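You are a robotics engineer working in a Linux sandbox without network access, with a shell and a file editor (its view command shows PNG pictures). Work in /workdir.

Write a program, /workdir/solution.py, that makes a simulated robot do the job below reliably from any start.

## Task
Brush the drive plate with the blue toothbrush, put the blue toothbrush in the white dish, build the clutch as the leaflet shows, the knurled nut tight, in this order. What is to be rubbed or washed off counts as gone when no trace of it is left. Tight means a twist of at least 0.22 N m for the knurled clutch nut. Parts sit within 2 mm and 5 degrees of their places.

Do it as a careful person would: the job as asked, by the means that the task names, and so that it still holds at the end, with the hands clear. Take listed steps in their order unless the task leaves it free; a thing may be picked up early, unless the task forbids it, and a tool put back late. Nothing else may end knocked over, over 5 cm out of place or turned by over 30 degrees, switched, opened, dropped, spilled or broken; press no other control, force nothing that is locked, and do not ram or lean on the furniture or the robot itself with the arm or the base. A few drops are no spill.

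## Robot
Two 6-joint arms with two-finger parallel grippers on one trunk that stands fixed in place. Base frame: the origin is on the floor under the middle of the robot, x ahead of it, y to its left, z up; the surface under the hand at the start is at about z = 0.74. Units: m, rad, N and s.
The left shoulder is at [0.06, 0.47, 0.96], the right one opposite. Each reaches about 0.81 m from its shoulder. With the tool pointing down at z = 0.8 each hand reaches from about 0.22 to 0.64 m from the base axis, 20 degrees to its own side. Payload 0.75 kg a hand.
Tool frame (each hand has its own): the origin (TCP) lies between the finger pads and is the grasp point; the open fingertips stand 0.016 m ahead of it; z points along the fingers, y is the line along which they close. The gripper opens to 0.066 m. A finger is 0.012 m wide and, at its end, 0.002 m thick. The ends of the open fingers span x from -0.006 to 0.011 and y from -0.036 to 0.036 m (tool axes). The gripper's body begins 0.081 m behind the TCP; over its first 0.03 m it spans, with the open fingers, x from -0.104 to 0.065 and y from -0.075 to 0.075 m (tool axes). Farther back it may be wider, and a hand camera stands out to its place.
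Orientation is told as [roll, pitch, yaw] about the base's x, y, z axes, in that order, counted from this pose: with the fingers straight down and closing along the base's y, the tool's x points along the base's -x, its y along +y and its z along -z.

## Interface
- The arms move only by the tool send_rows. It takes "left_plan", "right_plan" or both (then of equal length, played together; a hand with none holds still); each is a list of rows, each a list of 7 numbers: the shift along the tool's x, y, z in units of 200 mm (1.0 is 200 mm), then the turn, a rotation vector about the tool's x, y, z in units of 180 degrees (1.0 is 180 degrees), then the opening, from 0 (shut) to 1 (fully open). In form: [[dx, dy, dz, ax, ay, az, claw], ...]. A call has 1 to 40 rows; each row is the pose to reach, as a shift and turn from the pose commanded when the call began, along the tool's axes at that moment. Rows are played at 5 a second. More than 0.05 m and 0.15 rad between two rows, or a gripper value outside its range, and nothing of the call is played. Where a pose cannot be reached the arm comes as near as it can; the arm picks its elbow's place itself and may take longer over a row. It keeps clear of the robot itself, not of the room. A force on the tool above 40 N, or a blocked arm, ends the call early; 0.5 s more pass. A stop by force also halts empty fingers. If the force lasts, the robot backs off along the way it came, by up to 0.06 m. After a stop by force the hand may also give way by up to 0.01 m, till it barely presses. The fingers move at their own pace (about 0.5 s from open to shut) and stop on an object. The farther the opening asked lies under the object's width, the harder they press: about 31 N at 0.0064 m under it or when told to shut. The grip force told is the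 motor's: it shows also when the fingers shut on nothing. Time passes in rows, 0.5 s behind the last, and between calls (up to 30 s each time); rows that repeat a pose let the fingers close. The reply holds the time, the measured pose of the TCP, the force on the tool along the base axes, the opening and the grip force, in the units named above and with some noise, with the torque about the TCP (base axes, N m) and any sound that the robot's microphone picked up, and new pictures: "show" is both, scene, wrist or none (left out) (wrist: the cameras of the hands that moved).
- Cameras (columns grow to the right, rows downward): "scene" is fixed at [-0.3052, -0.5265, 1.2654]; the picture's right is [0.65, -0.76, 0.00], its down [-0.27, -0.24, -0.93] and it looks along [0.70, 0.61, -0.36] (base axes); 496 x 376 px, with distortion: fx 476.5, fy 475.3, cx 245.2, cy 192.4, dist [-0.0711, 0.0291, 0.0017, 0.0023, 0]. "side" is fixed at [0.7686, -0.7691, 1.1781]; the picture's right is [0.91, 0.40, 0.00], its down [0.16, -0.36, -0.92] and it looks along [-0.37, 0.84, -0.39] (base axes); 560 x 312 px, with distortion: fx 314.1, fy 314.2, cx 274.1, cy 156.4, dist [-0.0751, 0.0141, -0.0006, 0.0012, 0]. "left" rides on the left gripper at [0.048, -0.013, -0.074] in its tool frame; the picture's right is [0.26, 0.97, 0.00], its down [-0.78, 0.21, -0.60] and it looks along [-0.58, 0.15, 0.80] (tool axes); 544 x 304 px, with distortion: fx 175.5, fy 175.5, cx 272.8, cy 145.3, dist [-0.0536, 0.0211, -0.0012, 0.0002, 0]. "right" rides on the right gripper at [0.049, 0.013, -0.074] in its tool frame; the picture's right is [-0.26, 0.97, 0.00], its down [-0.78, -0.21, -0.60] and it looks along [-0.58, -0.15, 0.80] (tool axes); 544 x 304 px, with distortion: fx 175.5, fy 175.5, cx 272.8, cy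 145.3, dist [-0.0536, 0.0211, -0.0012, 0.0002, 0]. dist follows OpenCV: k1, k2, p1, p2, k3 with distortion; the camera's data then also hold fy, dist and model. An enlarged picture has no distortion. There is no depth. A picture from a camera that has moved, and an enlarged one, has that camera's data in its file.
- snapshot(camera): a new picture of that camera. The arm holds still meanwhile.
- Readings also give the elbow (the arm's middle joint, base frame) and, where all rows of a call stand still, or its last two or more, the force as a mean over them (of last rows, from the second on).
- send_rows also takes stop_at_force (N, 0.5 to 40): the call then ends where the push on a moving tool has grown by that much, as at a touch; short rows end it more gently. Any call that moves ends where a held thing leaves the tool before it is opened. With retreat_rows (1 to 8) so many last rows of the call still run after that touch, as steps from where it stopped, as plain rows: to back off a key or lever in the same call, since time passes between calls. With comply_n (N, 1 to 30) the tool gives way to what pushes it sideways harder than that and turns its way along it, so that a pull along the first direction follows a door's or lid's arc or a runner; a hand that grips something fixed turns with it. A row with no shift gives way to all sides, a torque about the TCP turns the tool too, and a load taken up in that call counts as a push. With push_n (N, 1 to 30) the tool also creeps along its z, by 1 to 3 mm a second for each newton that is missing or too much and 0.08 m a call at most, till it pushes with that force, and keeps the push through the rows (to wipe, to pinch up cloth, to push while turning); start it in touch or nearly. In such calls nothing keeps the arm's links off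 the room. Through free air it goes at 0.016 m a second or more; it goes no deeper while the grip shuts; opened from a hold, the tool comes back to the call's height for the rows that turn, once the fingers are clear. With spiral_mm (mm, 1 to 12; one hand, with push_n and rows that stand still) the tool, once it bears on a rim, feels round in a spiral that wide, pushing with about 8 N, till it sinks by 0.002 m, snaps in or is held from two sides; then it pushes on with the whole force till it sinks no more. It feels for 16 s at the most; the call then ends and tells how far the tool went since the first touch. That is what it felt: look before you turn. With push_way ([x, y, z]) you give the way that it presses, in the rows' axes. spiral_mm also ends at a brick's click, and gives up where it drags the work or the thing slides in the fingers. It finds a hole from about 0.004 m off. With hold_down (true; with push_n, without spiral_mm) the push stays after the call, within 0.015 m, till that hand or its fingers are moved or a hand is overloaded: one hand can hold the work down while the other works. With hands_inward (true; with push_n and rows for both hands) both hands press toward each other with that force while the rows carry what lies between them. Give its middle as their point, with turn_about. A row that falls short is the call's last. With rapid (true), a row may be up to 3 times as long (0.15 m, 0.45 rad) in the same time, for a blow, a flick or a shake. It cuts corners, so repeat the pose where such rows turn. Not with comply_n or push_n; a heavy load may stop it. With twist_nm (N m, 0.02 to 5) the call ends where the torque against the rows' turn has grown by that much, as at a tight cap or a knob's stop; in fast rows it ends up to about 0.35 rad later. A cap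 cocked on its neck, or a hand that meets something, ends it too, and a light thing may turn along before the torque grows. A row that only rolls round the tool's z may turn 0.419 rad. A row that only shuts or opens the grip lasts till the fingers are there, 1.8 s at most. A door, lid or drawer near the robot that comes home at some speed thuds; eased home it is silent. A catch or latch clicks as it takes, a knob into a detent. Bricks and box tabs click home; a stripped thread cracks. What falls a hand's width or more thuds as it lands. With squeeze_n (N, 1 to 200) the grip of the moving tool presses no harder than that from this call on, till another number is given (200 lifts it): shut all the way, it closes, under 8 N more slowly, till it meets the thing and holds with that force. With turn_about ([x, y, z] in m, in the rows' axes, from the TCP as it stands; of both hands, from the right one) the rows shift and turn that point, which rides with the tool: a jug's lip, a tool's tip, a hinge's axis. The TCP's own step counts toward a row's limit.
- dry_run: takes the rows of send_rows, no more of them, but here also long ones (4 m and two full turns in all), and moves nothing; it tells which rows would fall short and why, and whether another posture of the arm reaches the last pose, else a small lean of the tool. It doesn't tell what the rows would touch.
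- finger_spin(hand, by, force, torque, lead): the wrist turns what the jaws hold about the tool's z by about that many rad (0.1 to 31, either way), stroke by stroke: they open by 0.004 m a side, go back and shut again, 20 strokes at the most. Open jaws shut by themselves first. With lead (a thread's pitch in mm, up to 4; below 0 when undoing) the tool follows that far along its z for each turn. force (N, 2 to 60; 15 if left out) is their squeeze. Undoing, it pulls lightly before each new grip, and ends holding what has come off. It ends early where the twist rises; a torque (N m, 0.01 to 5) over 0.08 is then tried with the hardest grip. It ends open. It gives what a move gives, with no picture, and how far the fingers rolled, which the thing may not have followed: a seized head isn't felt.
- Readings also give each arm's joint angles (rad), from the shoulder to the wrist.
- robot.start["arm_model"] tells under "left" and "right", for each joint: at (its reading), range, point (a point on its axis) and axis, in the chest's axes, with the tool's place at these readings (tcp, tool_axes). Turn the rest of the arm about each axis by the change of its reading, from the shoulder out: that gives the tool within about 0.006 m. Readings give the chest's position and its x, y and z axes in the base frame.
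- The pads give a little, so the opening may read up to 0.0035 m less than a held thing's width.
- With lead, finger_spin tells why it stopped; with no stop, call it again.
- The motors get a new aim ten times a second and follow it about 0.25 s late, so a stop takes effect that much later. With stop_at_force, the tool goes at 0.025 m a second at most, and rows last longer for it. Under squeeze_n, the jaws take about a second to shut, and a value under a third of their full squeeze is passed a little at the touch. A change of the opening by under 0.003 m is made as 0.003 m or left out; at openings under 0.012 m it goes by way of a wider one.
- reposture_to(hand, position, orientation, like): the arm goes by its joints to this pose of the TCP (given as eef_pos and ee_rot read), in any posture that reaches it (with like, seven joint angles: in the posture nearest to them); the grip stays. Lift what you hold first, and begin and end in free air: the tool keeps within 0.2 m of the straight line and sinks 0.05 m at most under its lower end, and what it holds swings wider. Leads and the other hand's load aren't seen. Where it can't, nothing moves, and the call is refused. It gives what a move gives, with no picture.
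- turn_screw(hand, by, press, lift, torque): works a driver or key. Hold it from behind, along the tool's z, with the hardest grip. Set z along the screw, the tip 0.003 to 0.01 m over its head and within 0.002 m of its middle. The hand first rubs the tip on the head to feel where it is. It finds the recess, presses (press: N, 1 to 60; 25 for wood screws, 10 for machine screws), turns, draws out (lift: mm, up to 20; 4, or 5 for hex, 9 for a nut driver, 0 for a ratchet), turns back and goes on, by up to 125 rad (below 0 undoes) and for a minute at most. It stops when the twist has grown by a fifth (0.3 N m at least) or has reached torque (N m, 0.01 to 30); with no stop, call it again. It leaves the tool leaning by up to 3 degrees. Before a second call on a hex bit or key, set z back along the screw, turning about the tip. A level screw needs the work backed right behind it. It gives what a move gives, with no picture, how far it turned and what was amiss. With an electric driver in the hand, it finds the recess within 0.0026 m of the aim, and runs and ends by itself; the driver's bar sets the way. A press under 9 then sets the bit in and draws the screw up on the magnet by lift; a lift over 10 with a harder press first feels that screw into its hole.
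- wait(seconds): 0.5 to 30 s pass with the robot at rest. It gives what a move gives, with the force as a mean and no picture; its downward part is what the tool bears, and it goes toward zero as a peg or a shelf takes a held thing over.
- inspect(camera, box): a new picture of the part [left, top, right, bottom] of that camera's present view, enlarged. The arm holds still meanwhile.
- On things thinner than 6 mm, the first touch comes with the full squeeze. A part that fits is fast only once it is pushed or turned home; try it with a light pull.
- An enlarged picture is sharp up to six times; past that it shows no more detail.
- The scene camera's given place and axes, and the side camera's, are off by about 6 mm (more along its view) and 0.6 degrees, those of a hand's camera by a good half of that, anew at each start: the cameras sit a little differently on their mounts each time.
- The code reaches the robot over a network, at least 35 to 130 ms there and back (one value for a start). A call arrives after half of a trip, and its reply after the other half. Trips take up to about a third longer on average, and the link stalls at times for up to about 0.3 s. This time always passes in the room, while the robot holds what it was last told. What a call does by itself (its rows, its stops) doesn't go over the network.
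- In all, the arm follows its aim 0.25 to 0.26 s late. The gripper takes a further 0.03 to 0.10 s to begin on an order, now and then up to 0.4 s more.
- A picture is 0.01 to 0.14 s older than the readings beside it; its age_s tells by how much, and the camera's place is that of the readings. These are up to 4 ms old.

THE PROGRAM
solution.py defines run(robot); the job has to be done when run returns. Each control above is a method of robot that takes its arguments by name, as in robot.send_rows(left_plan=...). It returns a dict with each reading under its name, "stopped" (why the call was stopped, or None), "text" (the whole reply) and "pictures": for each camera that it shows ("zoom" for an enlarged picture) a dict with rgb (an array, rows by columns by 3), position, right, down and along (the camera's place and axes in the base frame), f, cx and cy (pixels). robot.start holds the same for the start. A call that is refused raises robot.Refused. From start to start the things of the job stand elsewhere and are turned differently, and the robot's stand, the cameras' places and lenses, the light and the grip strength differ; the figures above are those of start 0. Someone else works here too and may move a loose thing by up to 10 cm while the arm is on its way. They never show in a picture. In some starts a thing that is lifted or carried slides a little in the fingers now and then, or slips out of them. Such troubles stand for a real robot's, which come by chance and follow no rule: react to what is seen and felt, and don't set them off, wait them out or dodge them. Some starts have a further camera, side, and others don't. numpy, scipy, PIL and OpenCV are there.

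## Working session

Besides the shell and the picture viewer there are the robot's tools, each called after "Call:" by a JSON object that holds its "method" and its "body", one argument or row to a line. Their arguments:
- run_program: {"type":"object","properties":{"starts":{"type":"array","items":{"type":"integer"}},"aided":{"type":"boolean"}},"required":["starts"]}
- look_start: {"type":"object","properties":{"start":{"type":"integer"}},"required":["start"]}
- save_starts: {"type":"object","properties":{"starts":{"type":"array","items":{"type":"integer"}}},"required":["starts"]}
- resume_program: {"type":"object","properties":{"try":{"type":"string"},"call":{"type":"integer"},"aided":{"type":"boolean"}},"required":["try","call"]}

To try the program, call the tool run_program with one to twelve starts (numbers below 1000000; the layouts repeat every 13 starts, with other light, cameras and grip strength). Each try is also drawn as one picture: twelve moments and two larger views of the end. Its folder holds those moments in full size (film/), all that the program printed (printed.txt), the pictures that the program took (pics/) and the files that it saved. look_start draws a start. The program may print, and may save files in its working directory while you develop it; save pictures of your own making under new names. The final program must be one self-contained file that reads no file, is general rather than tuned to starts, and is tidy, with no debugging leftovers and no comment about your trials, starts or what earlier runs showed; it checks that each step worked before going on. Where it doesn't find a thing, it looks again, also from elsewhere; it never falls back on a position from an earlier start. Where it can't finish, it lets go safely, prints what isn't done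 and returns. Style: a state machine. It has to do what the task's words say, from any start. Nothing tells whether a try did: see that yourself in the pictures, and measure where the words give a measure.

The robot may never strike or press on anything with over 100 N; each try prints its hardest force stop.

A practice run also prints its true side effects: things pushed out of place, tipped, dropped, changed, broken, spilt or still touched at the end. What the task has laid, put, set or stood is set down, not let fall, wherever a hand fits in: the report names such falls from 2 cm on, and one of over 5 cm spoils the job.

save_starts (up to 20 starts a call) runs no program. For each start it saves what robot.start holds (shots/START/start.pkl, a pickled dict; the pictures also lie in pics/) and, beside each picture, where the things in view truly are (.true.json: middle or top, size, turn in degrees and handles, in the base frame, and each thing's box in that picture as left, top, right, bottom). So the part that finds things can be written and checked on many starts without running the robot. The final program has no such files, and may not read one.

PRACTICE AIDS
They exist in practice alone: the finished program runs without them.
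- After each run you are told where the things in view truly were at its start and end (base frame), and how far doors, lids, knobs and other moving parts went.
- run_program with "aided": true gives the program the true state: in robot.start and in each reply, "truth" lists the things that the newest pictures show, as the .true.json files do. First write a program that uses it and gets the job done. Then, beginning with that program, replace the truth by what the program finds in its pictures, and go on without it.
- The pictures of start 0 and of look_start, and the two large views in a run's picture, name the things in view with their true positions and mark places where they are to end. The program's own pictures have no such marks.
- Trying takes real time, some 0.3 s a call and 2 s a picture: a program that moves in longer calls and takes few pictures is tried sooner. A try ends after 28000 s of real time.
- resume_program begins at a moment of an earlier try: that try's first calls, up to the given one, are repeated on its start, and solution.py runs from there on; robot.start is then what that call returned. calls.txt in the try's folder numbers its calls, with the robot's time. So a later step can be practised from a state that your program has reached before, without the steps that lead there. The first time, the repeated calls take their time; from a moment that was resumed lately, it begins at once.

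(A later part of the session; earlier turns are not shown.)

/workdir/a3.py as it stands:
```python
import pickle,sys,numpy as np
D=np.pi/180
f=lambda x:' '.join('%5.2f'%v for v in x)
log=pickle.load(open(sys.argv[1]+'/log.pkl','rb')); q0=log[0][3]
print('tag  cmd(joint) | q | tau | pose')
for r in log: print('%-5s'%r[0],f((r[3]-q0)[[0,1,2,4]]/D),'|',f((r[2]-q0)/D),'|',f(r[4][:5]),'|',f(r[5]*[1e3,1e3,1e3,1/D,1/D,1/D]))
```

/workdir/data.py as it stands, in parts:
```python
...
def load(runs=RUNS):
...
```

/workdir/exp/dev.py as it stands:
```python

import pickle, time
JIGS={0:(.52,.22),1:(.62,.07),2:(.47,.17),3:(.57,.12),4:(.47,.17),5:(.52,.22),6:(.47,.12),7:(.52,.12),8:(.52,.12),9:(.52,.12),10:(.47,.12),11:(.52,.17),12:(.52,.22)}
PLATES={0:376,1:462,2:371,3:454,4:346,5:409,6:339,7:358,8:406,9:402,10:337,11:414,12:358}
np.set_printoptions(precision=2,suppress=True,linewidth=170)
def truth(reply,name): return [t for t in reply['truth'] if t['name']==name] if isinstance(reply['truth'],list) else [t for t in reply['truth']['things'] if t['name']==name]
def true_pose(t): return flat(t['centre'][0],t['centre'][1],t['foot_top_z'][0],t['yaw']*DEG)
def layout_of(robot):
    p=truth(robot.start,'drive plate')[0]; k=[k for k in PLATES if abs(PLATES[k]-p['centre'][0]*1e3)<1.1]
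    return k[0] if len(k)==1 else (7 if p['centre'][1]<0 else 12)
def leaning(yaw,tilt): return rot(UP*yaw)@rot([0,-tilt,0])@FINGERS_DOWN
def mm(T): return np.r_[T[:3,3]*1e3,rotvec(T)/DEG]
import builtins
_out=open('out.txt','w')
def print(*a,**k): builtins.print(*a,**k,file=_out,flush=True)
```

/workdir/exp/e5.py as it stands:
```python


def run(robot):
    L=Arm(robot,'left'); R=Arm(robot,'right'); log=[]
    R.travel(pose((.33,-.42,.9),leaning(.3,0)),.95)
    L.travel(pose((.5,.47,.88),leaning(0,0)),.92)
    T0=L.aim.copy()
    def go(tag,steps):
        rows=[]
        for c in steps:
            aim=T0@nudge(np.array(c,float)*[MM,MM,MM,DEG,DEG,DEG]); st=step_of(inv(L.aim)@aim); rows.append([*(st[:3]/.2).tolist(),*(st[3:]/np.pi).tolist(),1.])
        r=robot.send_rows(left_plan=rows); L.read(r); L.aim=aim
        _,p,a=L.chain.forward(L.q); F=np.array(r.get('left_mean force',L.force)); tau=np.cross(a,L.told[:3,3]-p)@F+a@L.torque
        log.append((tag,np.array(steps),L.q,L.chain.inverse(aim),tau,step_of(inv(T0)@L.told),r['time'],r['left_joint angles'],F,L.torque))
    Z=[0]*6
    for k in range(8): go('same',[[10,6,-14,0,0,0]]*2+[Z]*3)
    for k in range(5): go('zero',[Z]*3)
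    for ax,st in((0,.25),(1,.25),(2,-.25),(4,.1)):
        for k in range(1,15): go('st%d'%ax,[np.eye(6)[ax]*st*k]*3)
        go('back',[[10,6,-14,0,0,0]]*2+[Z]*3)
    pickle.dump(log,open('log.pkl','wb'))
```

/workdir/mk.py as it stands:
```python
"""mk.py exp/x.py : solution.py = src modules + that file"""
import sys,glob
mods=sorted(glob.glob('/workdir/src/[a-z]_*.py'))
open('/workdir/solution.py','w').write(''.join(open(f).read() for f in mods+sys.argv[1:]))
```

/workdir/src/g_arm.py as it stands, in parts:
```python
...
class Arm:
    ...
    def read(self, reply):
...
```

```bash
cd /workdir && python3 a3.py runs/017_start17
```

```text
tag  cmd(joint) | q | tau | pose
same   0.00  0.00  0.00  0.00 | -0.22  0.17  0.21  0.65  0.25 -0.70 | -0.08  0.20  1.42 -0.06  1.01 |  2.33 -0.40  2.24  0.59  0.62  0.19
same   0.00  0.00  0.00  0.00 | -0.15  0.30 -0.01  0.65  0.39 -0.63 | -0.04  0.32  1.52 -0.02  1.02 |  1.73 -0.90  2.23  0.59  0.67  0.19
same   0.00  0.00  0.00  0.00 | -0.19  0.16  0.00  0.65  0.46 -0.67 | -0.06  0.27  1.47 -0.04  0.98 |  1.83 -0.59  1.23  0.59  0.62  0.19
same   0.00  0.00  0.00  0.00 | -0.26  0.17  0.09  0.65  0.36 -0.62 | -0.08  0.14  1.39 -0.01  1.00 |  2.03 -0.10  1.73  0.59  0.62  0.07
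same   0.00  0.00  0.00  0.00 | -0.23 -0.14  0.25  0.65  0.52 -0.71 |  0.12  0.14  1.38  0.05  0.95 |  3.04 -0.29  0.04  0.59  0.62  0.19
same   0.00  0.00  0.00  0.00 | -0.07 -0.42  0.39  0.66  0.64 -0.44 |  0.09  0.32  1.43  0.01  0.95 |  3.94 -1.49 -1.36  0.59  0.62  0.07
same   0.00  0.00  0.00  0.00 |  0.02 -0.03  0.00  0.66  0.65 -0.46 | -0.04  0.53  1.74 -0.02  1.08 |  2.24 -2.19 -0.27  0.59  0.62  0.19
same   0.00  0.00  0.00  0.00 | -0.30 -0.02  0.05  0.65  0.59 -0.66 |  0.06  0.30  1.40 -0.04  0.94 |  2.34  0.21  0.04  0.59  0.62  0.07
zero   0.00  0.00  0.00  0.00 | -0.28  0.03 -0.03  0.65  0.63 -0.65 | -0.07  0.10  1.04 -0.03  0.76 |  2.04  0.11  0.03  0.59  0.62  0.07
zero   0.00  0.00  0.00  0.00 | -0.28 -0.02  0.02  0.65  0.51 -0.65 | -0.09  0.14  0.96 -0.09  0.71 |  1.84  0.11 -0.07  0.59  0.50  0.08
zero   0.00  0.00  0.00  0.00 | -0.27  0.05 -0.14  0.65  0.59 -0.64 | -0.16  0.11  0.89 -0.05  0.65 |  1.34  0.01 -0.27  0.59  0.50  0.08
zero   0.00  0.00  0.00  0.00 | -0.27  0.08 -0.19  0.65  0.62 -0.64 | -0.02 -0.03  0.79 -0.03  0.59 |  1.14  0.01 -0.27  0.59  0.50  0.08
zero   0.00  0.00  0.00  0.00 | -0.27  0.10 -0.22  0.65  0.63 -0.63 | -0.02 -0.01  0.77 -0.04  0.63 |  1.04  0.01 -0.27  0.59  0.50  0.08
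st0   -0.00 -0.04  0.07 -0.03 | -0.26  0.05 -0.14  0.65  0.48 -0.62 | -0.12 -0.11  0.64 -0.08  0.54 |  0.94 -0.09 -0.27  0.59  0.39  0.08
st0   -0.00 -0.08  0.14 -0.05 | -0.26  0.14 -0.27  0.65  0.52 -0.62 | -0.03 -0.17  0.31 -0.06  0.37 |  0.44 -0.09 -0.17  0.59  0.39  0.08
st0   -0.00 -0.13  0.21 -0.08 | -0.18  0.11 -0.17  0.66  0.40 -0.55 | -0.00 -0.18  0.11 -0.04  0.25 |  0.54 -0.69  0.03  0.59  0.33  0.08
st0   -0.00 -0.17  0.28 -0.11 | -0.18  0.12 -0.16  0.66  0.38 -0.55 |  0.08 -0.17  0.13  0.02  0.24 |  0.54 -0.69  0.13  0.59  0.33  0.08
st0   -0.00 -0.21  0.34 -0.13 | -0.17  0.17 -0.20  0.66  0.37 -0.54 | -0.01 -0.58 -0.54 -0.03 -0.02 |  0.34 -0.79  0.32  0.59  0.33  0.08
st0   -0.00 -0.25  0.41 -0.16 | -0.18  0.14  0.03  0.66  0.22 -0.55 |  0.02 -0.45 -0.81 -0.06 -0.27 |  1.13 -0.69  1.23  0.59  0.39  0.08
st0   -0.00 -0.29  0.48 -0.19 | -0.17  0.12  0.09  0.66  0.18 -0.54 | -0.04 -0.29 -0.46 -0.04 -0.12 |  1.33 -0.79  1.33  0.59  0.39  0.08
st0   -0.00 -0.34  0.55 -0.21 | -0.09  0.08  0.27  0.66  0.05 -0.46 | -0.13 -0.51 -1.10 -0.08 -0.49 |  1.83 -1.40  1.83  0.59  0.39  0.08
st0   -0.00 -0.38  0.62 -0.24 | -0.07  0.05  0.33  0.66  0.01 -0.45 | -0.08 -0.32 -0.85 -0.02 -0.36 |  2.03 -1.50  1.93  0.59  0.39  0.08
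st0   -0.00 -0.42  0.69 -0.27 | -0.05  0.10  0.32  0.60  0.08 -0.39 | -0.01 -0.46 -1.09  0.03 -0.51 |  2.33 -1.50  2.23  0.53  0.50  0.08
st0   -0.00 -0.46  0.76 -0.29 | -0.05  0.12  0.43  0.59  0.07 -0.39 |  0.08 -0.48 -1.30 -0.00 -0.61 |  2.92 -1.50  2.94  0.53  0.62  0.08
st0   -0.00 -0.50  0.83 -0.32 | -0.05  0.10  0.49  0.59  0.03 -0.39 |  0.07 -0.41 -1.19  0.05 -0.63 |  3.12 -1.50  3.04  0.53  0.62  0.08
st0   -0.00 -0.55  0.89 -0.35 | -0.06  0.09  0.61  0.66 -0.03 -0.44 | -0.11 -0.37 -1.21 -0.06 -0.60 |  3.62 -1.60  3.54  0.59  0.67  0.07
st0   -0.00 -0.59  0.96 -0.37 | -0.06  0.07  0.67  0.66 -0.06 -0.44 | -0.03 -0.20 -1.13 -0.04 -0.63 |  3.82 -1.60  3.64  0.59  0.67  0.07
back   0.00  0.00  0.00  0.00 | -0.10 -0.26  0.48  0.65  0.40 -0.58 | -0.03  0.15  1.37 -0.02  0.96 |  3.84 -1.29  0.24  0.59  0.62  0.19
st1   -0.03  0.00 -0.00  0.00 | -0.11 -0.12  0.35  0.65  0.38 -0.60 |  0.07  0.16  1.49  0.00  1.01 |  3.23 -1.20  0.74  0.59  0.62  0.19
st1   -0.07  0.00 -0.00  0.00 | -0.11 -0.14  0.37  0.66  0.28 -0.60 | -0.08  0.17  1.54 -0.05  1.03 |  2.93 -1.19  0.64  0.59  0.50  0.19
st1   -0.10  0.00 -0.00  0.00 | -0.10 -0.11  0.32  0.66  0.30 -0.58 | -0.01  0.38  1.45 -0.04  0.89 |  2.73 -1.29  0.64  0.59  0.50  0.19
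st1   -0.13  0.00 -0.00  0.00 | -0.05 -0.05  0.20  0.66  0.36 -0.53 |  0.01  0.32  1.48  0.02  0.86 |  2.33 -1.69  0.53  0.59  0.50  0.19
st1   -0.16  0.00 -0.00  0.00 | -0.05 -0.09  0.25  0.66  0.24 -0.48 |  0.08  0.29  1.39  0.04  0.84 |  2.13 -1.69  0.43  0.59  0.39  0.13
st1   -0.20  0.00 -0.00  0.00 | -0.06 -0.02  0.10  0.66  0.31 -0.49 | -0.02  0.48  1.63 -0.01  0.92 |  1.64 -1.59  0.33  0.59  0.39  0.13
st1   -0.23  0.00 -0.00  0.00 | -0.07  0.02  0.05  0.66  0.31 -0.50 |  0.02  0.28  1.25  0.03  0.81 |  1.43 -1.49  0.43  0.59  0.39  0.13
st1   -0.26  0.00 -0.00  0.00 | -0.07  0.11 -0.13  0.66  0.35 -0.50 |  0.19  0.29  1.63  0.09  0.95 |  0.64 -1.49  0.22  0.59  0.33  0.13
st1   -0.29  0.00 -0.00  0.00 | -0.07  0.20 -0.17  0.66  0.36 -0.44 | -0.13  0.28  1.49 -0.04  0.92 |  0.53 -1.49  0.72  0.59  0.39  0.08
st1   -0.33  0.00 -0.00  0.00 | -0.09  0.22 -0.20  0.66  0.37 -0.46 | -0.02 -0.18  0.54 -0.02  0.49 |  0.43 -1.39  0.72  0.59  0.39  0.08
st1   -0.36  0.00 -0.00  0.00 | -0.13  0.24 -0.18  0.66  0.27 -0.50 |  0.05  0.04  0.75  0.07  0.58 |  0.23 -1.09  1.02  0.59  0.33  0.08
st1   -0.39  0.00 -0.01  0.00 | -0.14  0.26 -0.21  0.66  0.28 -0.51 | -0.11 -0.12  0.56 -0.00  0.51 |  0.13 -0.99  1.02  0.59  0.33  0.08
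st1   -0.42  0.00 -0.01  0.00 | -0.24  0.27 -0.24  0.66  0.31 -0.61 |  0.23 -0.12  0.35  0.09  0.36 |  0.03 -0.19  0.92  0.59  0.33  0.08
st1   -0.46  0.00 -0.01  0.00 | -0.24  0.28 -0.24  0.66  0.29 -0.61 | -0.06 -0.40 -0.04  0.01  0.21 |  0.03 -0.19  1.02  0.59  0.33  0.08
back   0.00  0.00  0.00  0.00 | -0.23 -0.03  0.63  0.65  0.07 -0.60 | -0.05  0.26  1.42 -0.04  0.96 |  3.92 -0.30  2.74  0.59  0.67  0.07
st2    0.00 -0.02 -0.02  0.04 | -0.14 -0.05  0.66  0.66 -0.04 -0.51 | -0.03  0.35  1.54  0.01  0.99 |  3.62 -1.00  2.64  0.59  0.56  0.08
st2    0.00 -0.04 -0.04  0.08 | -0.06 -0.03  0.47  0.66 -0.05 -0.44 | -0.17  0.37  1.51 -0.07  0.87 |  2.53 -1.60  1.93  0.59  0.39  0.08
st2    0.00 -0.06 -0.06  0.12 | -0.06 -0.01  0.41  0.66 -0.01 -0.44 |  0.01  0.25  1.27 -0.05  0.68 |  2.33 -1.60  1.83  0.59  0.39  0.08
st2    0.00 -0.08 -0.07  0.16 | -0.05  0.04  0.20  0.66  0.15 -0.42 | -0.03  0.37  1.46 -0.04  0.78 |  1.73 -1.69  1.23  0.59  0.39  0.08
st2    0.00 -0.11 -0.09  0.20 | -0.05  0.02  0.22  0.66  0.16 -0.42 |  0.10  0.41  1.49  0.03  0.77 |  1.83 -1.69  1.13  0.59  0.39  0.08
st2    0.00 -0.13 -0.11  0.24 | -0.04  0.03  0.15  0.66  0.21 -0.41 | -0.19  0.43  1.49 -0.07  0.78 |  1.63 -1.79  0.93  0.59  0.39  0.08
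st2    0.00 -0.15 -0.13  0.28 | -0.04  0.05  0.12  0.66  0.22 -0.41 | -0.03  0.29  0.99 -0.09  0.52 |  1.53 -1.79  0.93  0.59  0.39  0.08
st2    0.00 -0.17 -0.15  0.32 | -0.03  0.08 -0.02  0.66  0.44 -0.40 |  0.18  0.39  1.41  0.08  0.75 |  1.53 -1.79  0.53  0.59  0.50  0.08
st2    0.00 -0.19 -0.17  0.36 | -0.02  0.10 -0.05  0.66  0.45 -0.39 | -0.09 -0.03  0.14 -0.04  0.16 |  1.43 -1.89  0.53  0.59  0.50  0.08
st2    0.00 -0.21 -0.19  0.40 | -0.02  0.10 -0.05  0.66  0.45 -0.39 | -0.15  0.01  0.28 -0.09  0.22 |  1.43 -1.89  0.53  0.59  0.50  0.08
st2    0.00 -0.23 -0.21  0.44 | -0.02  0.12 -0.08  0.66  0.46 -0.39 | -0.08  0.13  0.51 -0.06  0.32 |  1.33 -1.89  0.53  0.59  0.50  0.08
st2    0.00 -0.25 -0.23  0.48 | -0.01  0.12 -0.08  0.66  0.46 -0.38 | -0.02  0.15  0.49 -0.01  0.32 |  1.33 -1.99  0.53  0.59  0.50  0.08
st2    0.00 -0.27 -0.25  0.52 | -0.01  0.13 -0.11  0.66  0.49 -0.38 | -0.10  0.18  0.64 -0.04  0.27 |  1.23 -1.99  0.43  0.59  0.50  0.08
st2    0.00 -0.29 -0.26  0.56 | -0.01  0.13 -0.14  0.66  0.52 -0.38 | -0.06  0.04  0.31 -0.02  0.14 |  1.13 -1.99  0.33  0.59  0.50  0.08
back   0.00  0.00  0.00  0.00 |  0.00 -0.11  0.07  0.66  0.67 -0.42 |  0.11  0.26  1.47 -0.01  1.01 |  2.54 -2.09 -0.57  0.59  0.62  0.13
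st4    0.00  0.06 -0.10  0.14 |  0.00 -0.07 -0.02  0.66  0.71 -0.42 |  0.06  0.24  1.47  0.03  1.00 |  2.24 -2.09 -0.67  0.59  0.62  0.13
st4    0.00  0.12 -0.19  0.27 |  0.00 -0.10  0.03  0.66  0.58 -0.42 |  0.12  0.07  0.77  0.01  0.59 |  2.04 -2.09 -0.67  0.59  0.50  0.13
st4    0.00  0.18 -0.29  0.41 | -0.01 -0.17  0.10  0.66  0.35 -0.44 |  0.01 -0.05  0.39  0.02  0.36 |  1.54 -1.99 -0.87  0.59  0.27  0.13
st4    0.00  0.24 -0.39  0.55 |  0.00  0.04 -0.06  0.66  0.52 -0.42 | -0.12  0.33  1.58 -0.03  0.91 |  1.54 -2.09  0.03  0.59  0.50  0.13
st4    0.00  0.29 -0.48  0.69 |  0.00  0.05 -0.09  0.66  0.55 -0.42 | -0.08  0.07  1.06 -0.04  0.69 |  1.44 -2.09 -0.07  0.59  0.50  0.13
st4    0.00  0.35 -0.58  0.82 |  0.00  0.08 -0.15  0.66  0.57 -0.42 | -0.14  0.14  1.02 -0.07  0.61 |  1.24 -2.09 -0.07  0.59  0.50  0.13
st4    0.00  0.41 -0.68  0.96 |  0.02  0.09 -0.14  0.66  0.55 -0.41 |  0.10 -0.24  0.46  0.02  0.42 |  1.24 -2.19  0.03  0.59  0.50  0.13
st4    0.00  0.47 -0.77  1.10 |  0.00  0.25 -0.17  0.84  0.95 -0.44 | -0.07  0.35  1.52  0.08  0.85 |  2.63 -2.70  1.03  0.76  1.02  0.07
st4    0.00  0.53 -0.87  1.24 |  0.02  0.35 -0.17  0.85  0.90 -0.43 |  0.01  0.27  1.47 -0.02  0.89 |  2.63 -2.80  1.83  0.76  1.08  0.07
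st4    0.00  0.59 -0.97  1.37 |  0.02  0.45 -0.42  0.84  0.99 -0.43 |  0.04  0.33  1.49 -0.01  0.82 |  1.63 -2.79  1.43  0.76  1.02  0.07
st4    0.00  0.65 -1.06  1.51 |  0.01  0.60 -0.47  0.84  1.07 -0.44 |  0.01  0.23  1.51 -0.01  0.89 |  1.82 -2.70  2.33  0.76  1.19  0.07
st4    0.00  0.71 -1.16  1.65 |  0.01  0.63 -0.52  0.84  1.09 -0.44 |  0.13  0.29  1.43  0.08  0.79 |  1.62 -2.70  2.33  0.76  1.19  0.07
st4    0.00  0.77 -1.26  1.78 |  0.01  0.71 -0.67  0.84  1.38 -0.43 |  0.22  0.37  1.55  0.12  0.84 |  1.92 -2.70  2.23  0.76  1.42  0.07
st4    0.00  0.83 -1.35  1.92 | -0.02  0.83 -0.90  0.90  1.66 -0.48 | -0.06  0.44  1.76 -0.04  0.96 |  1.73 -2.70  2.13  0.82  1.59  0.07
back   0.00  0.00  0.00  0.00 |  0.08  0.05  0.25  0.78  0.32 -0.52 | -0.02  0.25  1.36 -0.02  0.93 |  2.63 -3.10  1.53  0.70  0.62  0.25
```

```bash
cd /workdir && cat > a4.py <<'E'
import pickle,sys,numpy as np
D=np.pi/180
f=lambda x:' '.join('%5.2f'%v for v in x)
log=pickle.load(open(sys.argv[1]+'/log.pkl','rb')); q0=log[0][3]
for r in log:
    j=np.array(r[7])[[0,1,3,4,5,6]]
    print('%-5s %5.1f'%(r[0],r[6]),f((r[3]-q0)[[0,1,2,4]]/D),'|',f((j-q0)/D),'|',f((r[2]-j)/D))
E
python3 a4.py runs/017_start17
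```

```text
same   20.2  0.00  0.00  0.00  0.00 | -0.19  0.15  0.18  0.61  0.32 -0.56 | -0.02  0.02  0.03  0.04 -0.07 -0.14
same   21.9  0.00  0.00  0.00  0.00 | -0.08  0.32  0.01  0.61  0.32 -0.56 | -0.07 -0.02 -0.01  0.04  0.07 -0.07
same   23.5  0.00  0.00  0.00  0.00 | -0.19  0.15  0.01  0.61  0.43 -0.56 |  0.00  0.01 -0.00  0.04  0.03 -0.11
same   25.2  0.00  0.00  0.00  0.00 | -0.19  0.15  0.06  0.61  0.43 -0.56 | -0.06  0.02  0.03  0.05 -0.07 -0.07
same   26.8  0.00  0.00  0.00  0.00 | -0.19 -0.14  0.18  0.61  0.55 -0.56 | -0.04 -0.01  0.07  0.04 -0.03 -0.15
same   28.4  0.00  0.00  0.00  0.00 | -0.02 -0.37  0.41  0.61  0.60 -0.44 | -0.05 -0.05 -0.01  0.05  0.04  0.00
same   30.1  0.00  0.00  0.00  0.00 | -0.02  0.03  0.01  0.61  0.60 -0.39 |  0.04 -0.07 -0.00  0.05  0.05 -0.08
same   31.8  0.00  0.00  0.00  0.00 | -0.31  0.03  0.01  0.61  0.60 -0.67 |  0.01 -0.06  0.05  0.04 -0.01  0.01
zero   33.0  0.00  0.00  0.00  0.00 | -0.31  0.03  0.01  0.61  0.60 -0.67 |  0.02 -0.01 -0.04  0.04  0.02  0.03
zero   34.2  0.00  0.00  0.00  0.00 | -0.31  0.03 -0.11  0.61  0.60 -0.67 |  0.02 -0.05  0.13  0.05 -0.10  0.02
zero   35.5  0.00  0.00  0.00  0.00 | -0.31  0.03 -0.11  0.61  0.55 -0.67 |  0.04  0.01 -0.03  0.05  0.05  0.04
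zero   36.7  0.00  0.00  0.00  0.00 | -0.31  0.03 -0.11  0.61  0.55 -0.67 |  0.04  0.05 -0.08  0.05  0.07  0.04
zero   38.0  0.00  0.00  0.00  0.00 | -0.31  0.03 -0.11  0.67  0.55 -0.67 |  0.04  0.07 -0.11 -0.01  0.08  0.04
st0    39.2 -0.00 -0.04  0.07 -0.03 | -0.19  0.03 -0.22  0.67  0.55 -0.67 | -0.06  0.01  0.09 -0.01 -0.07  0.05
st0    40.5 -0.00 -0.08  0.14 -0.05 | -0.19  0.15 -0.22  0.67  0.43 -0.67 | -0.06 -0.01 -0.04 -0.01  0.09  0.05
st0    41.7 -0.00 -0.13  0.21 -0.08 | -0.19  0.15 -0.22  0.67  0.43 -0.56 |  0.01 -0.04  0.05 -0.01 -0.04  0.01
st0    43.0 -0.00 -0.17  0.28 -0.11 | -0.19  0.15 -0.22  0.67  0.43 -0.56 |  0.01 -0.03  0.06 -0.01 -0.05  0.01
st0    44.2 -0.00 -0.21  0.34 -0.13 | -0.19  0.15 -0.22  0.67  0.32 -0.56 |  0.03  0.02  0.02 -0.01  0.05  0.02
st0    45.5 -0.00 -0.25  0.41 -0.16 | -0.08  0.15  0.06  0.67  0.14 -0.56 | -0.10 -0.01 -0.03 -0.01  0.07  0.01
st0    46.7 -0.00 -0.29  0.48 -0.19 | -0.08  0.15  0.06  0.67  0.14 -0.56 | -0.09 -0.03  0.03 -0.01  0.04  0.02
st0    48.0 -0.00 -0.34  0.55 -0.21 | -0.08  0.15  0.18  0.67  0.14 -0.44 | -0.01 -0.07  0.09 -0.01 -0.10 -0.02
st0    49.2 -0.00 -0.38  0.62 -0.24 | -0.08  0.15  0.18  0.67  0.14 -0.44 |  0.00 -0.10  0.15 -0.01 -0.14 -0.00
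st0    50.4 -0.00 -0.42  0.69 -0.27 | -0.08  0.15  0.29  0.67  0.03 -0.44 |  0.03 -0.05  0.03 -0.07  0.05  0.05
st0    51.7 -0.00 -0.46  0.76 -0.29 | -0.08  0.15  0.46  0.67  0.03 -0.44 |  0.03 -0.02 -0.03 -0.07  0.04  0.05
st0    52.9 -0.00 -0.50  0.83 -0.32 | -0.08  0.15  0.46  0.67  0.03 -0.44 |  0.03 -0.05  0.03 -0.07 -0.00  0.05
st0    54.2 -0.00 -0.55  0.89 -0.35 | -0.02  0.15  0.58  0.67  0.03 -0.44 | -0.04 -0.06  0.03 -0.01 -0.06  0.01
st0    55.4 -0.00 -0.59  0.96 -0.37 | -0.02  0.03  0.69  0.67  0.03 -0.44 | -0.04  0.03 -0.02 -0.01 -0.09  0.01
back   57.1  0.00  0.00  0.00  0.00 | -0.08 -0.25  0.41  0.67  0.43 -0.44 | -0.02 -0.01  0.08 -0.01 -0.03 -0.14
st1    58.3 -0.03  0.00 -0.00  0.00 | -0.08 -0.08  0.41  0.67  0.32 -0.44 | -0.04 -0.04 -0.05 -0.01  0.07 -0.15
st1    59.5 -0.07  0.00 -0.00  0.00 | -0.08 -0.08  0.29  0.67  0.32 -0.44 | -0.04 -0.06  0.08 -0.01 -0.04 -0.15
st1    60.8 -0.10  0.00 -0.00  0.00 | -0.08 -0.08  0.29  0.67  0.32 -0.44 | -0.02 -0.03  0.03 -0.01 -0.02 -0.14
st1    62.0 -0.13  0.00 -0.00  0.00 | -0.08 -0.08  0.18  0.67  0.32 -0.44 |  0.03  0.03  0.02 -0.01  0.04 -0.09
st1    63.3 -0.16  0.00 -0.00  0.00 | -0.08 -0.08  0.18  0.67  0.32 -0.44 |  0.03 -0.01  0.07 -0.01 -0.08 -0.03
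st1    64.5 -0.20  0.00 -0.00  0.00 | -0.08  0.03  0.06  0.67  0.32 -0.44 |  0.02 -0.05  0.04 -0.01 -0.01 -0.04
st1    65.8 -0.23  0.00 -0.00  0.00 | -0.08  0.03  0.06  0.67  0.32 -0.44 |  0.00 -0.01 -0.01 -0.01 -0.00 -0.06
st1    67.0 -0.26  0.00 -0.00  0.00 | -0.08  0.15 -0.11  0.67  0.32 -0.44 |  0.00 -0.04 -0.02 -0.01  0.04 -0.06
st1    68.3 -0.29  0.00 -0.00  0.00 | -0.08  0.26 -0.11  0.67  0.32 -0.44 |  0.00 -0.06 -0.06 -0.01  0.05 -0.00
st1    69.6 -0.33  0.00 -0.00  0.00 | -0.08  0.26 -0.22  0.67  0.32 -0.44 | -0.01 -0.05  0.02 -0.01  0.06 -0.01
st1    70.8 -0.36  0.00 -0.00  0.00 | -0.08  0.26 -0.22  0.67  0.32 -0.44 | -0.05 -0.02  0.05 -0.01 -0.05 -0.05
st1    72.1 -0.39  0.00 -0.01  0.00 | -0.08  0.26 -0.22  0.67  0.32 -0.44 | -0.06 -0.00  0.02 -0.01 -0.04 -0.07
st1    73.4 -0.42  0.00 -0.01  0.00 | -0.19  0.26 -0.22  0.67  0.32 -0.56 | -0.05  0.01 -0.02 -0.01 -0.01 -0.05
st1    74.6 -0.46  0.00 -0.01  0.00 | -0.19  0.26 -0.22  0.67  0.32 -0.56 | -0.05  0.01 -0.01 -0.01 -0.02 -0.05
back   76.2  0.00  0.00  0.00  0.00 | -0.19 -0.08  0.69  0.67  0.03 -0.67 | -0.04  0.05 -0.06 -0.01  0.04  0.07
st2    77.5  0.00 -0.02 -0.02  0.04 | -0.08 -0.08  0.58  0.67  0.03 -0.44 | -0.06  0.03  0.08 -0.01 -0.07 -0.07
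st2    78.7  0.00 -0.04 -0.04  0.08 | -0.02  0.03  0.41  0.67  0.03 -0.39 | -0.04 -0.07  0.06 -0.00 -0.08 -0.05
st2    80.0  0.00 -0.06 -0.06  0.12 | -0.02  0.03  0.41  0.67  0.03 -0.39 | -0.04 -0.04 -0.00 -0.00 -0.04 -0.05
st2    81.2  0.00 -0.08 -0.07  0.16 | -0.02  0.03  0.18  0.67  0.14 -0.39 | -0.03  0.01  0.02 -0.01  0.01 -0.03
st2    82.5  0.00 -0.11 -0.09  0.20 | -0.02  0.03  0.06  0.67  0.20 -0.39 | -0.03 -0.02  0.15 -0.01 -0.04 -0.03
st2    83.7  0.00 -0.13 -0.11  0.24 | -0.02  0.03  0.06  0.67  0.20 -0.39 | -0.01 -0.00  0.08 -0.01  0.01 -0.02
st2    85.0  0.00 -0.15 -0.13  0.28 | -0.02  0.03  0.06  0.67  0.20 -0.39 | -0.01  0.02  0.06 -0.01  0.02 -0.02
st2    86.2  0.00 -0.17 -0.15  0.32 | -0.02  0.03  0.01  0.67  0.43 -0.39 | -0.01  0.05 -0.03 -0.01  0.01 -0.02
st2    87.5  0.00 -0.19 -0.17  0.36 | -0.02  0.03  0.01  0.67  0.43 -0.39 | -0.00  0.07 -0.05 -0.01  0.02 -0.00
st2    88.8  0.00 -0.21 -0.19  0.40 | -0.02  0.15  0.01  0.67  0.43 -0.39 | -0.00 -0.05 -0.05 -0.01  0.02 -0.00
st2    90.0  0.00 -0.23 -0.21  0.44 | -0.02  0.15 -0.11  0.67  0.43 -0.39 | -0.00 -0.03  0.03 -0.01  0.03 -0.00
st2    91.2  0.00 -0.25 -0.23  0.48 | -0.02  0.15 -0.11  0.67  0.43 -0.39 |  0.01 -0.03  0.03 -0.01  0.03  0.01
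st2    92.5  0.00 -0.27 -0.25  0.52 | -0.02  0.15 -0.11  0.67  0.43 -0.39 |  0.01 -0.02 -0.00 -0.01  0.06  0.01
st2    93.8  0.00 -0.29 -0.26  0.56 | -0.02  0.15 -0.11  0.67  0.43 -0.39 |  0.01 -0.02 -0.04 -0.01  0.09  0.01
back   95.4  0.00  0.00  0.00  0.00 | -0.02 -0.14  0.06  0.67  0.60 -0.39 |  0.02  0.03  0.00 -0.01  0.06 -0.03
st4    96.6  0.00  0.06 -0.10  0.14 | -0.02 -0.14  0.06  0.67  0.60 -0.39 |  0.02  0.07 -0.09 -0.01  0.11 -0.03
st4    97.9  0.00  0.12 -0.19  0.27 | -0.02 -0.08  0.01  0.67  0.60 -0.39 |  0.02 -0.02  0.02 -0.01 -0.02 -0.03
st4    99.1  0.00  0.18 -0.29  0.41 | -0.02 -0.08  0.01  0.67  0.43 -0.39 |  0.01 -0.09  0.09 -0.01 -0.08 -0.05
st4   100.4  0.00  0.24 -0.39  0.55 | -0.02  0.03  0.01  0.67  0.55 -0.39 |  0.02  0.01 -0.06 -0.01 -0.02 -0.03
st4   101.6  0.00  0.29 -0.48  0.69 | -0.02  0.03 -0.11  0.67  0.55 -0.39 |  0.02  0.01  0.02 -0.01  0.00 -0.03
st4   102.8  0.00  0.35 -0.58  0.82 | -0.02  0.03 -0.11  0.67  0.55 -0.39 |  0.02  0.05 -0.04 -0.01  0.02 -0.03
st4   104.1  0.00  0.41 -0.68  0.96 | -0.02  0.03 -0.11  0.67  0.55 -0.39 |  0.04  0.06 -0.03 -0.01  0.01 -0.02
st4   105.3  0.00  0.47 -0.77  1.10 | -0.02  0.26 -0.22  0.78  0.95 -0.39 |  0.03 -0.02  0.05  0.07  0.00 -0.05
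st4   106.6  0.00  0.53 -0.87  1.24 | -0.02  0.32 -0.22  0.78  0.95 -0.39 |  0.04  0.03  0.05  0.07 -0.05 -0.04
st4   107.8  0.00  0.59 -0.97  1.37 | -0.02  0.44 -0.40  0.78  1.00 -0.39 |  0.04  0.01 -0.03  0.07 -0.01 -0.04
st4   109.1  0.00  0.65 -1.06  1.51 | -0.02  0.66 -0.51  0.78  1.00 -0.39 |  0.03 -0.07  0.04  0.06  0.06 -0.05
st4   110.3  0.00  0.71 -1.16  1.65 | -0.02  0.66 -0.51  0.78  1.00 -0.39 |  0.03 -0.04 -0.01  0.06  0.08 -0.05
st4   111.6  0.00  0.77 -1.26  1.78 | -0.02  0.66 -0.62  0.78  1.29 -0.39 |  0.03  0.04 -0.04  0.06  0.09 -0.05
st4   112.8  0.00  0.83 -1.35  1.92 | -0.02  0.84 -0.91  0.78  1.69 -0.39 |  0.00 -0.00  0.01  0.12 -0.03 -0.09
back  114.5  0.00  0.00  0.00  0.00 |  0.09  0.03  0.29  0.67  0.20 -0.39 | -0.01  0.02 -0.05  0.12  0.12 -0.13
```

```bash
cd /workdir && python3 - <<'E'
s=open('exp/e5.py').read()
a=s.index("    for k in range(8): go('same'"); b=s.index("    pickle.dump")
s=s[:a]+'''    go('centre',[np.array([1,.4,1.5,0,0,0])*a*(-1)**i for i,a in enumerate(np.linspace(8,2,12))]+[Z]*3)
    for k in range(10): go('zero',[Z]*3)
    for k in range(12): go('tiny1',[np.array([.01,0,0,0,0,0])*((k+1)%2)]*3)
    for k in range(12): go('tiny6',[np.array([.01,0,0,0,0,0])*((i+1)%2) for i in range(6)]+[Z]*2)
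    for k in range(12): go('rot',[np.array([0,0,0,0,0,.2])*((k+1)%2)]*3)
    for k in range(12): go('half',[np.array([0,0,.5,0,0,0])*((k+1)%2)]*3)
    for k in range(12): go('two',[np.array([0,0,2,0,0,0])*((k+1)%2)]*3)
    for k in range(8): go('long0',[Z]*12)
'''+s[b:]
open('exp/e5.py','w').write(s)
E
python3 mk.py exp/dev.py exp/e5.py; cat > a3.py <<'E'
import pickle,sys,numpy as np
D=np.pi/180
f=lambda x:' '.join('%5.2f'%v for v in x)
log=pickle.load(open(sys.argv[1]+'/log.pkl','rb')); q0=log[0][3]
for r in log: print('%-6s'%r[0],f(r[8]),'|',f(r[4][:3]),'|',f(r[5]*[1e3,1e3,1e3,1/D,1/D,1/D]))
E
```

```text
(no output)
```

Call:
{"method": "run_program", "body": {
  "starts": [17],
  "aided": true
}}

```text
start 17: the program ran to its end; ended at 147 s after 82 calls; force stops 0; side effects: none; picture: runs/018_start17/film.png
truly, at the start (base frame, m): blue toothbrush middle [0.382, -0.13, 0.755], turned 5.0 degrees; drive plate middle [0.346, 0.005, 0.757], turned 114.0 degrees; brush dish top [0.435, -0.24, 0.744], turned -85.0 degrees; friction disc middle [0.489, 0.343, 0.756], turned -109.0 degrees; steel disc middle [0.556, -0.021, 0.755], turned -92.0 degrees; friction disc middle [0.534, 0.527, 0.756], turned -98.0 degrees; clutch spring middle [0.331, 0.445, 0.751], turned 17.0 degrees; clutch spring middle [0.332, 0.385, 0.751], turned -80.0 degrees; clutch spring middle [0.613, 0.164, 0.751], turned -99.0 degrees; clutch spring middle [0.54, 0.062, 0.751], turned -153.0 degrees; clutch spring middle [0.554, 0.442, 0.751], turned 57.0 degrees; clutch spring middle [0.593, 0.324, 0.751], turned -24.0 degrees; clutch spring middle [0.619, 0.099, 0.751], turned -145.0 degrees; spring cover middle [0.29, 0.178, 0.746], turned 156.0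 degrees; knurled clutch nut middle [0.385, 0.309, 0.747], turned 5.0 degrees; brush rest middle [0.361, -0.131, 0.748], turned 5.0 degrees
truly, at the end (base frame, m): blue toothbrush middle [0.382, -0.13, 0.755], turned 5.0 degrees; drive plate middle [0.346, 0.005, 0.757], turned 114.0 degrees; brush dish top [0.435, -0.24, 0.744], turned -85.0 degrees; friction disc middle [0.489, 0.343, 0.756], turned -109.0 degrees; steel disc middle [0.556, -0.021, 0.755], turned -92.0 degrees; friction disc middle [0.534, 0.527, 0.756], turned -98.0 degrees; clutch spring middle [0.331, 0.445, 0.751], turned 17.0 degrees; clutch spring middle [0.332, 0.385, 0.751], turned -80.0 degrees; clutch spring middle [0.613, 0.164, 0.751], turned -99.0 degrees; clutch spring middle [0.54, 0.062, 0.751], turned -153.0 degrees; clutch spring middle [0.554, 0.442, 0.751], turned 57.0 degrees; clutch spring middle [0.593, 0.324, 0.751], turned -24.0 degrees; clutch spring middle [0.619, 0.099, 0.751], turned -145.0 degrees; spring cover middle [0.29, 0.178, 0.746], turned 156.0 degrees; knurled clutch nut middle [0.385, 0.309, 0.747], turned 5.0 degrees; wooden rest middle [0.534, 0.527, 0.747], turned -98.0 degrees
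```

```bash
cd /workdir && python3 a3.py runs/018_start17
```

```text
centre -0.80  0.05 -0.17 | -0.01  0.20  0.38 |  2.92 -3.10  3.73  0.59  0.79  0.07
zero   -0.20 -0.13 -0.07 |  0.07  0.10  0.14 |  2.82 -3.00  3.73  0.59  0.79  0.07
zero   -0.17  0.01 -0.28 | -0.01  0.20  0.19 |  2.82 -3.00  3.63  0.59  0.79  0.07
zero   -0.12  0.02 -0.26 | -0.01  0.20  0.19 |  2.72 -3.00  3.53  0.59  0.79  0.07
zero    0.99 -0.03  0.01 |  0.00  0.05 -0.20 |  2.62 -3.00  3.53  0.59  0.73  0.07
zero    0.90  0.01  0.39 |  0.02 -0.16 -0.32 |  2.62 -3.00  3.53  0.59  0.73  0.07
zero    0.82  0.01  0.38 |  0.01 -0.14 -0.28 |  2.62 -3.00  3.53  0.59  0.73  0.07
zero    1.13 -0.03  0.23 |  0.01 -0.15 -0.39 |  2.52 -3.00  3.53  0.59  0.73  0.07
zero    0.75 -0.29  0.17 |  0.15 -0.02 -0.18 |  2.52 -3.00  3.53  0.59  0.73  0.07
zero    0.75 -0.19  0.00 |  0.06 -0.02 -0.20 |  2.52 -3.00  3.53  0.59  0.73  0.07
zero    0.79  0.16  0.20 | -0.07 -0.08 -0.24 |  2.52 -3.00  3.53  0.59  0.73  0.07
tiny1   0.55  0.29  0.01 | -0.12  0.03 -0.11 |  2.52 -3.00  3.53  0.59  0.73  0.07
tiny1   0.70  0.25  0.01 | -0.12 -0.04 -0.21 |  2.52 -3.00  3.53  0.59  0.73  0.07
tiny1   0.49  0.08  0.11 | -0.04 -0.03 -0.13 |  2.52 -3.00  3.53  0.59  0.73  0.07
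tiny1   0.49  0.16  0.13 | -0.08 -0.07 -0.17 |  2.52 -3.00  3.53  0.59  0.73  0.07
tiny1   0.59  0.07 -0.07 | -0.04  0.06 -0.10 |  2.52 -3.00  3.53  0.59  0.73 -0.04
tiny1   0.51 -0.04 -0.02 | -0.00 -0.02 -0.15 |  2.52 -3.00  3.53  0.59  0.62 -0.04
tiny1   0.39  0.00  0.07 | -0.02 -0.03 -0.12 |  2.52 -3.00  3.53  0.59  0.62 -0.04
tiny1   0.62  0.03  0.01 | -0.02 -0.04 -0.19 |  2.52 -3.00  3.53  0.59  0.62 -0.04
tiny1   0.48 -0.26 -0.13 |  0.09  0.07 -0.07 |  2.42 -3.00  3.53  0.59  0.62 -0.04
tiny1   0.30 -0.02 -0.05 | -0.01 -0.01 -0.10 |  2.42 -3.00  3.53  0.59  0.62 -0.04
tiny1   0.46 -0.22  0.13 |  0.10 -0.06 -0.15 |  2.42 -3.00  3.53  0.59  0.62 -0.04
tiny1  -0.21 -0.08  0.21 |  0.06 -0.03  0.06 |  2.42 -3.00  3.53  0.59  0.62 -0.04
tiny6   0.26  0.11 -0.07 | -0.08  0.02 -0.06 |  2.42 -3.00  3.43  0.59  0.62 -0.04
tiny6   0.28  0.17  0.09 | -0.08 -0.07 -0.13 |  2.42 -3.00  3.43  0.59  0.62 -0.04
tiny6   0.12 -0.06  0.05 |  0.01 -0.03 -0.05 |  2.42 -3.00  3.43  0.59  0.62 -0.04
tiny6   0.27  0.03 -0.05 | -0.02 -0.01 -0.09 |  2.42 -3.00  3.43  0.59  0.62 -0.04
tiny6   0.21  0.14 -0.12 | -0.05  0.02 -0.05 |  2.42 -3.00  3.43  0.59  0.62 -0.04
tiny6   0.28  0.04 -0.09 |  0.01  0.02 -0.06 |  2.42 -3.00  3.43  0.59  0.62 -0.04
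tiny6   0.35 -0.27 -0.16 |  0.13  0.02 -0.10 |  2.42 -3.00  3.43  0.59  0.62 -0.04
tiny6   0.25  0.06 -0.07 | -0.05  0.04 -0.04 |  2.32 -3.10  3.23  0.59  0.62 -0.04
tiny6   0.18  0.04 -0.10 | -0.01  0.08  0.02 |  2.32 -3.10  3.23  0.59  0.62 -0.04
tiny6   0.14 -0.14  0.04 |  0.07 -0.02 -0.05 |  2.32 -3.10  3.23  0.59  0.62 -0.04
tiny6  -0.01 -0.29  0.02 |  0.15  0.01  0.02 |  2.32 -3.10  3.23  0.59  0.62 -0.04
tiny6   0.15 -0.03 -0.03 |  0.00  0.01 -0.03 |  2.32 -3.10  3.23  0.59  0.62 -0.04
rot    -2.35  0.13 -0.27 | -0.06  0.23  0.78 |  2.22 -3.10  3.13  0.59  0.62 -0.04
rot    -2.35 -0.18 -0.40 |  0.01  0.28  0.80 |  2.12 -3.00  3.03  0.59  0.50 -0.04
rot    -2.92 -0.03 -0.18 | -0.03  0.28  0.99 |  1.92 -3.00  2.93  0.59  0.50 -0.04
rot    -2.60  0.08  0.19 | -0.06  0.14  0.83 |  1.82 -3.00  2.93  0.59  0.50 -0.04
rot    -2.34 -0.27  0.62 |  0.13 -0.07  0.63 |  1.72 -3.00  2.73  0.59  0.50 -0.04
rot    -3.10 -0.31 -0.20 |  0.11  0.32  1.07 |  1.52 -2.90  2.63  0.59  0.50 -0.04
rot    -3.03  0.22  0.02 | -0.11  0.17  0.94 |  1.42 -2.90  2.63  0.59  0.50 -0.04
rot    -1.74  0.44  0.14 | -0.15  0.16  0.62 |  1.32 -2.90  2.53  0.59  0.50 -0.04
rot    -1.64  0.30  0.31 | -0.12 -0.00  0.46 |  1.22 -2.90  2.53  0.59  0.39 -0.04
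rot    -1.76 -0.17 -0.14 |  0.07  0.18  0.60 |  1.12 -3.00  2.63  0.59  0.39 -0.04
rot    -1.90  0.26  0.19 | -0.10  0.06  0.57 |  1.12 -3.00  2.63  0.59  0.39 -0.04
rot    -3.66  0.01  0.02 | -0.01  0.22  1.14 |  0.92 -3.00  2.52  0.59  0.39 -0.04
half   -3.63 -0.09 -0.13 |  0.01  0.29  1.18 |  0.72 -3.00  2.42  0.59  0.39 -0.04
half   -2.36  0.07 -0.07 | -0.01  0.12  0.71 |  0.62 -2.90  2.42  0.59  0.39 -0.04
half   -2.28  0.03  0.03 | -0.03  0.11  0.69 |  0.52 -2.80  2.32  0.59  0.39 -0.04
half   -2.08  0.18 -0.22 | -0.09  0.17  0.66 |  0.52 -2.80  2.32  0.59  0.39 -0.04
half    1.17 -0.22  0.50 |  0.11 -0.22 -0.43 |  0.52 -2.80  2.32  0.59  0.39 -0.04
half    1.06 -0.05  0.63 |  0.04 -0.35 -0.50 |  0.62 -2.90  2.42  0.59  0.39 -0.04
half   -0.27  0.26 -0.15 | -0.08  0.05  0.09 |  0.62 -2.80  2.52  0.59  0.39 -0.04
half    0.93 -0.09  0.56 |  0.03 -0.27 -0.40 |  0.72 -2.90  2.52  0.59  0.39 -0.04
half    0.39  0.06  0.44 | -0.04 -0.16 -0.18 |  0.72 -2.80  2.62  0.59  0.39 -0.04
half   -0.53  0.22  0.46 | -0.11 -0.13  0.09 |  0.72 -2.80  2.62  0.59  0.39 -0.04
half   -0.40 -0.19  0.03 |  0.10  0.03  0.14 |  0.82 -2.80  2.72  0.59  0.39 -0.04
half   -0.42  0.17 -0.62 | -0.09  0.23  0.23 |  0.72 -2.80  2.72  0.59  0.50 -0.04
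two    -0.21 -0.09  0.34 |  0.04 -0.12 -0.01 |  0.82 -2.80  2.62  0.59  0.50 -0.04
two     0.89 -0.22 -0.09 |  0.09 -0.10 -0.34 |  0.82 -2.70  2.72  0.59  0.50  0.08
two     1.86  0.01  0.92 | -0.03 -0.46 -0.77 |  0.72 -2.70  2.82  0.53  0.39  0.08
two     0.56 -0.09 -0.08 |  0.07 -0.10 -0.26 |  0.72 -2.70  3.12  0.53  0.39  0.08
two    -0.21 -0.28  0.65 |  0.18 -0.18 -0.01 |  0.72 -2.70  3.12  0.53  0.39  0.08
two     1.21 -0.05 -0.34 |  0.02 -0.06 -0.42 |  0.82 -2.70  3.22  0.53  0.39  0.08
two     2.60 -0.01  0.38 | -0.01 -0.25 -0.84 |  1.12 -2.60  3.63  0.59  0.50  0.08
two    -0.09  0.13 -0.27 | -0.02  0.04  0.01 |  1.22 -2.60  3.73  0.59  0.50  0.08
two    -1.14  0.04  0.52 | -0.02 -0.05  0.33 |  1.22 -2.60  3.73  0.59  0.50  0.08
two    -1.87  0.08 -0.12 | -0.04  0.20  0.64 |  1.12 -2.60  3.73  0.59  0.50  0.08
two    -1.54 -0.60  0.66 |  0.24 -0.07  0.43 |  1.02 -2.60  3.73  0.59  0.50  0.08
two    -2.02 -0.06 -0.55 | -0.01  0.32  0.73 |  1.12 -2.60  3.73  0.59  0.50  0.08
long0  -1.90  0.04 -0.24 | -0.01  0.20  0.64 |  0.92 -2.60  3.52  0.59  0.50  0.08
long0  -1.22 -0.09 -0.51 |  0.08  0.26  0.48 |  0.82 -2.60  3.42  0.59  0.50  0.08
long0  -1.29  0.12 -0.16 | -0.03  0.14  0.44 |  0.62 -2.60  3.32  0.59  0.50  0.08
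long0  -1.48  0.17  0.07 | -0.07  0.09  0.47 |  0.72 -2.70  3.22  0.59  0.50  0.08
long0  -1.34 -0.01  0.22 | -0.01  0.00  0.38 |  0.62 -2.70  3.22  0.59  0.50  0.08
long0  -1.10 -0.01  0.21 | -0.00 -0.04  0.28 |  0.52 -2.70  3.22  0.59  0.39  0.08
long0  -0.78  0.06  0.05 |  0.01  0.02  0.22 |  0.42 -2.70  3.22  0.59  0.39  0.08
long0  -0.90 -0.10  0.24 |  0.01 -0.05  0.22 |  0.42 -2.70  3.22  0.59  0.39  0.08
```

```bash
cd /workdir && python3 - <<'E'
s=open('exp/e5.py').read()
a=s.index("    go('centre'"); b=s.index("    pickle.dump")
s=s[:a]+'''    d=np.array([-1,-1,.7,0,0,0])
    for step,n,calls in((.02,25,8),(.05,12,10),(.1,6,10),(.6,1,14),(2,1,10),(.6,3,8)):
        go('back',[-d*30,-d*30,-d*10,Z,Z]); at=0
        for k in range(calls):
            go('%gx%d'%(step,n),[d*(at+step*(i+1)) for i in range(n)]+[d*(at+step*n)]); at+=step*n
        go('home',[Z])
'''+s[b:]
s=s.replace("log.append((tag,","log.append((tag,")
open('exp/e5.py','w').write(s)
E
python3 mk.py exp/dev.py exp/e5.py; cat > a3.py <<'E'
import pickle,sys,numpy as np
D=np.pi/180
f=lambda x:' '.join('%5.2f'%v for v in x)
logs=[pickle.load(open(d+'/log.pkl','rb')) for d in sys.argv[1:]]
for rs in zip(*logs): print('%-8s'%rs[0][0],*['| '+f(r[5][:3]*1e3-r[1][-1][:3])+' p%5.2f'%(r[5][4]/D) for r in rs])
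E
```

```text
(no output)
```

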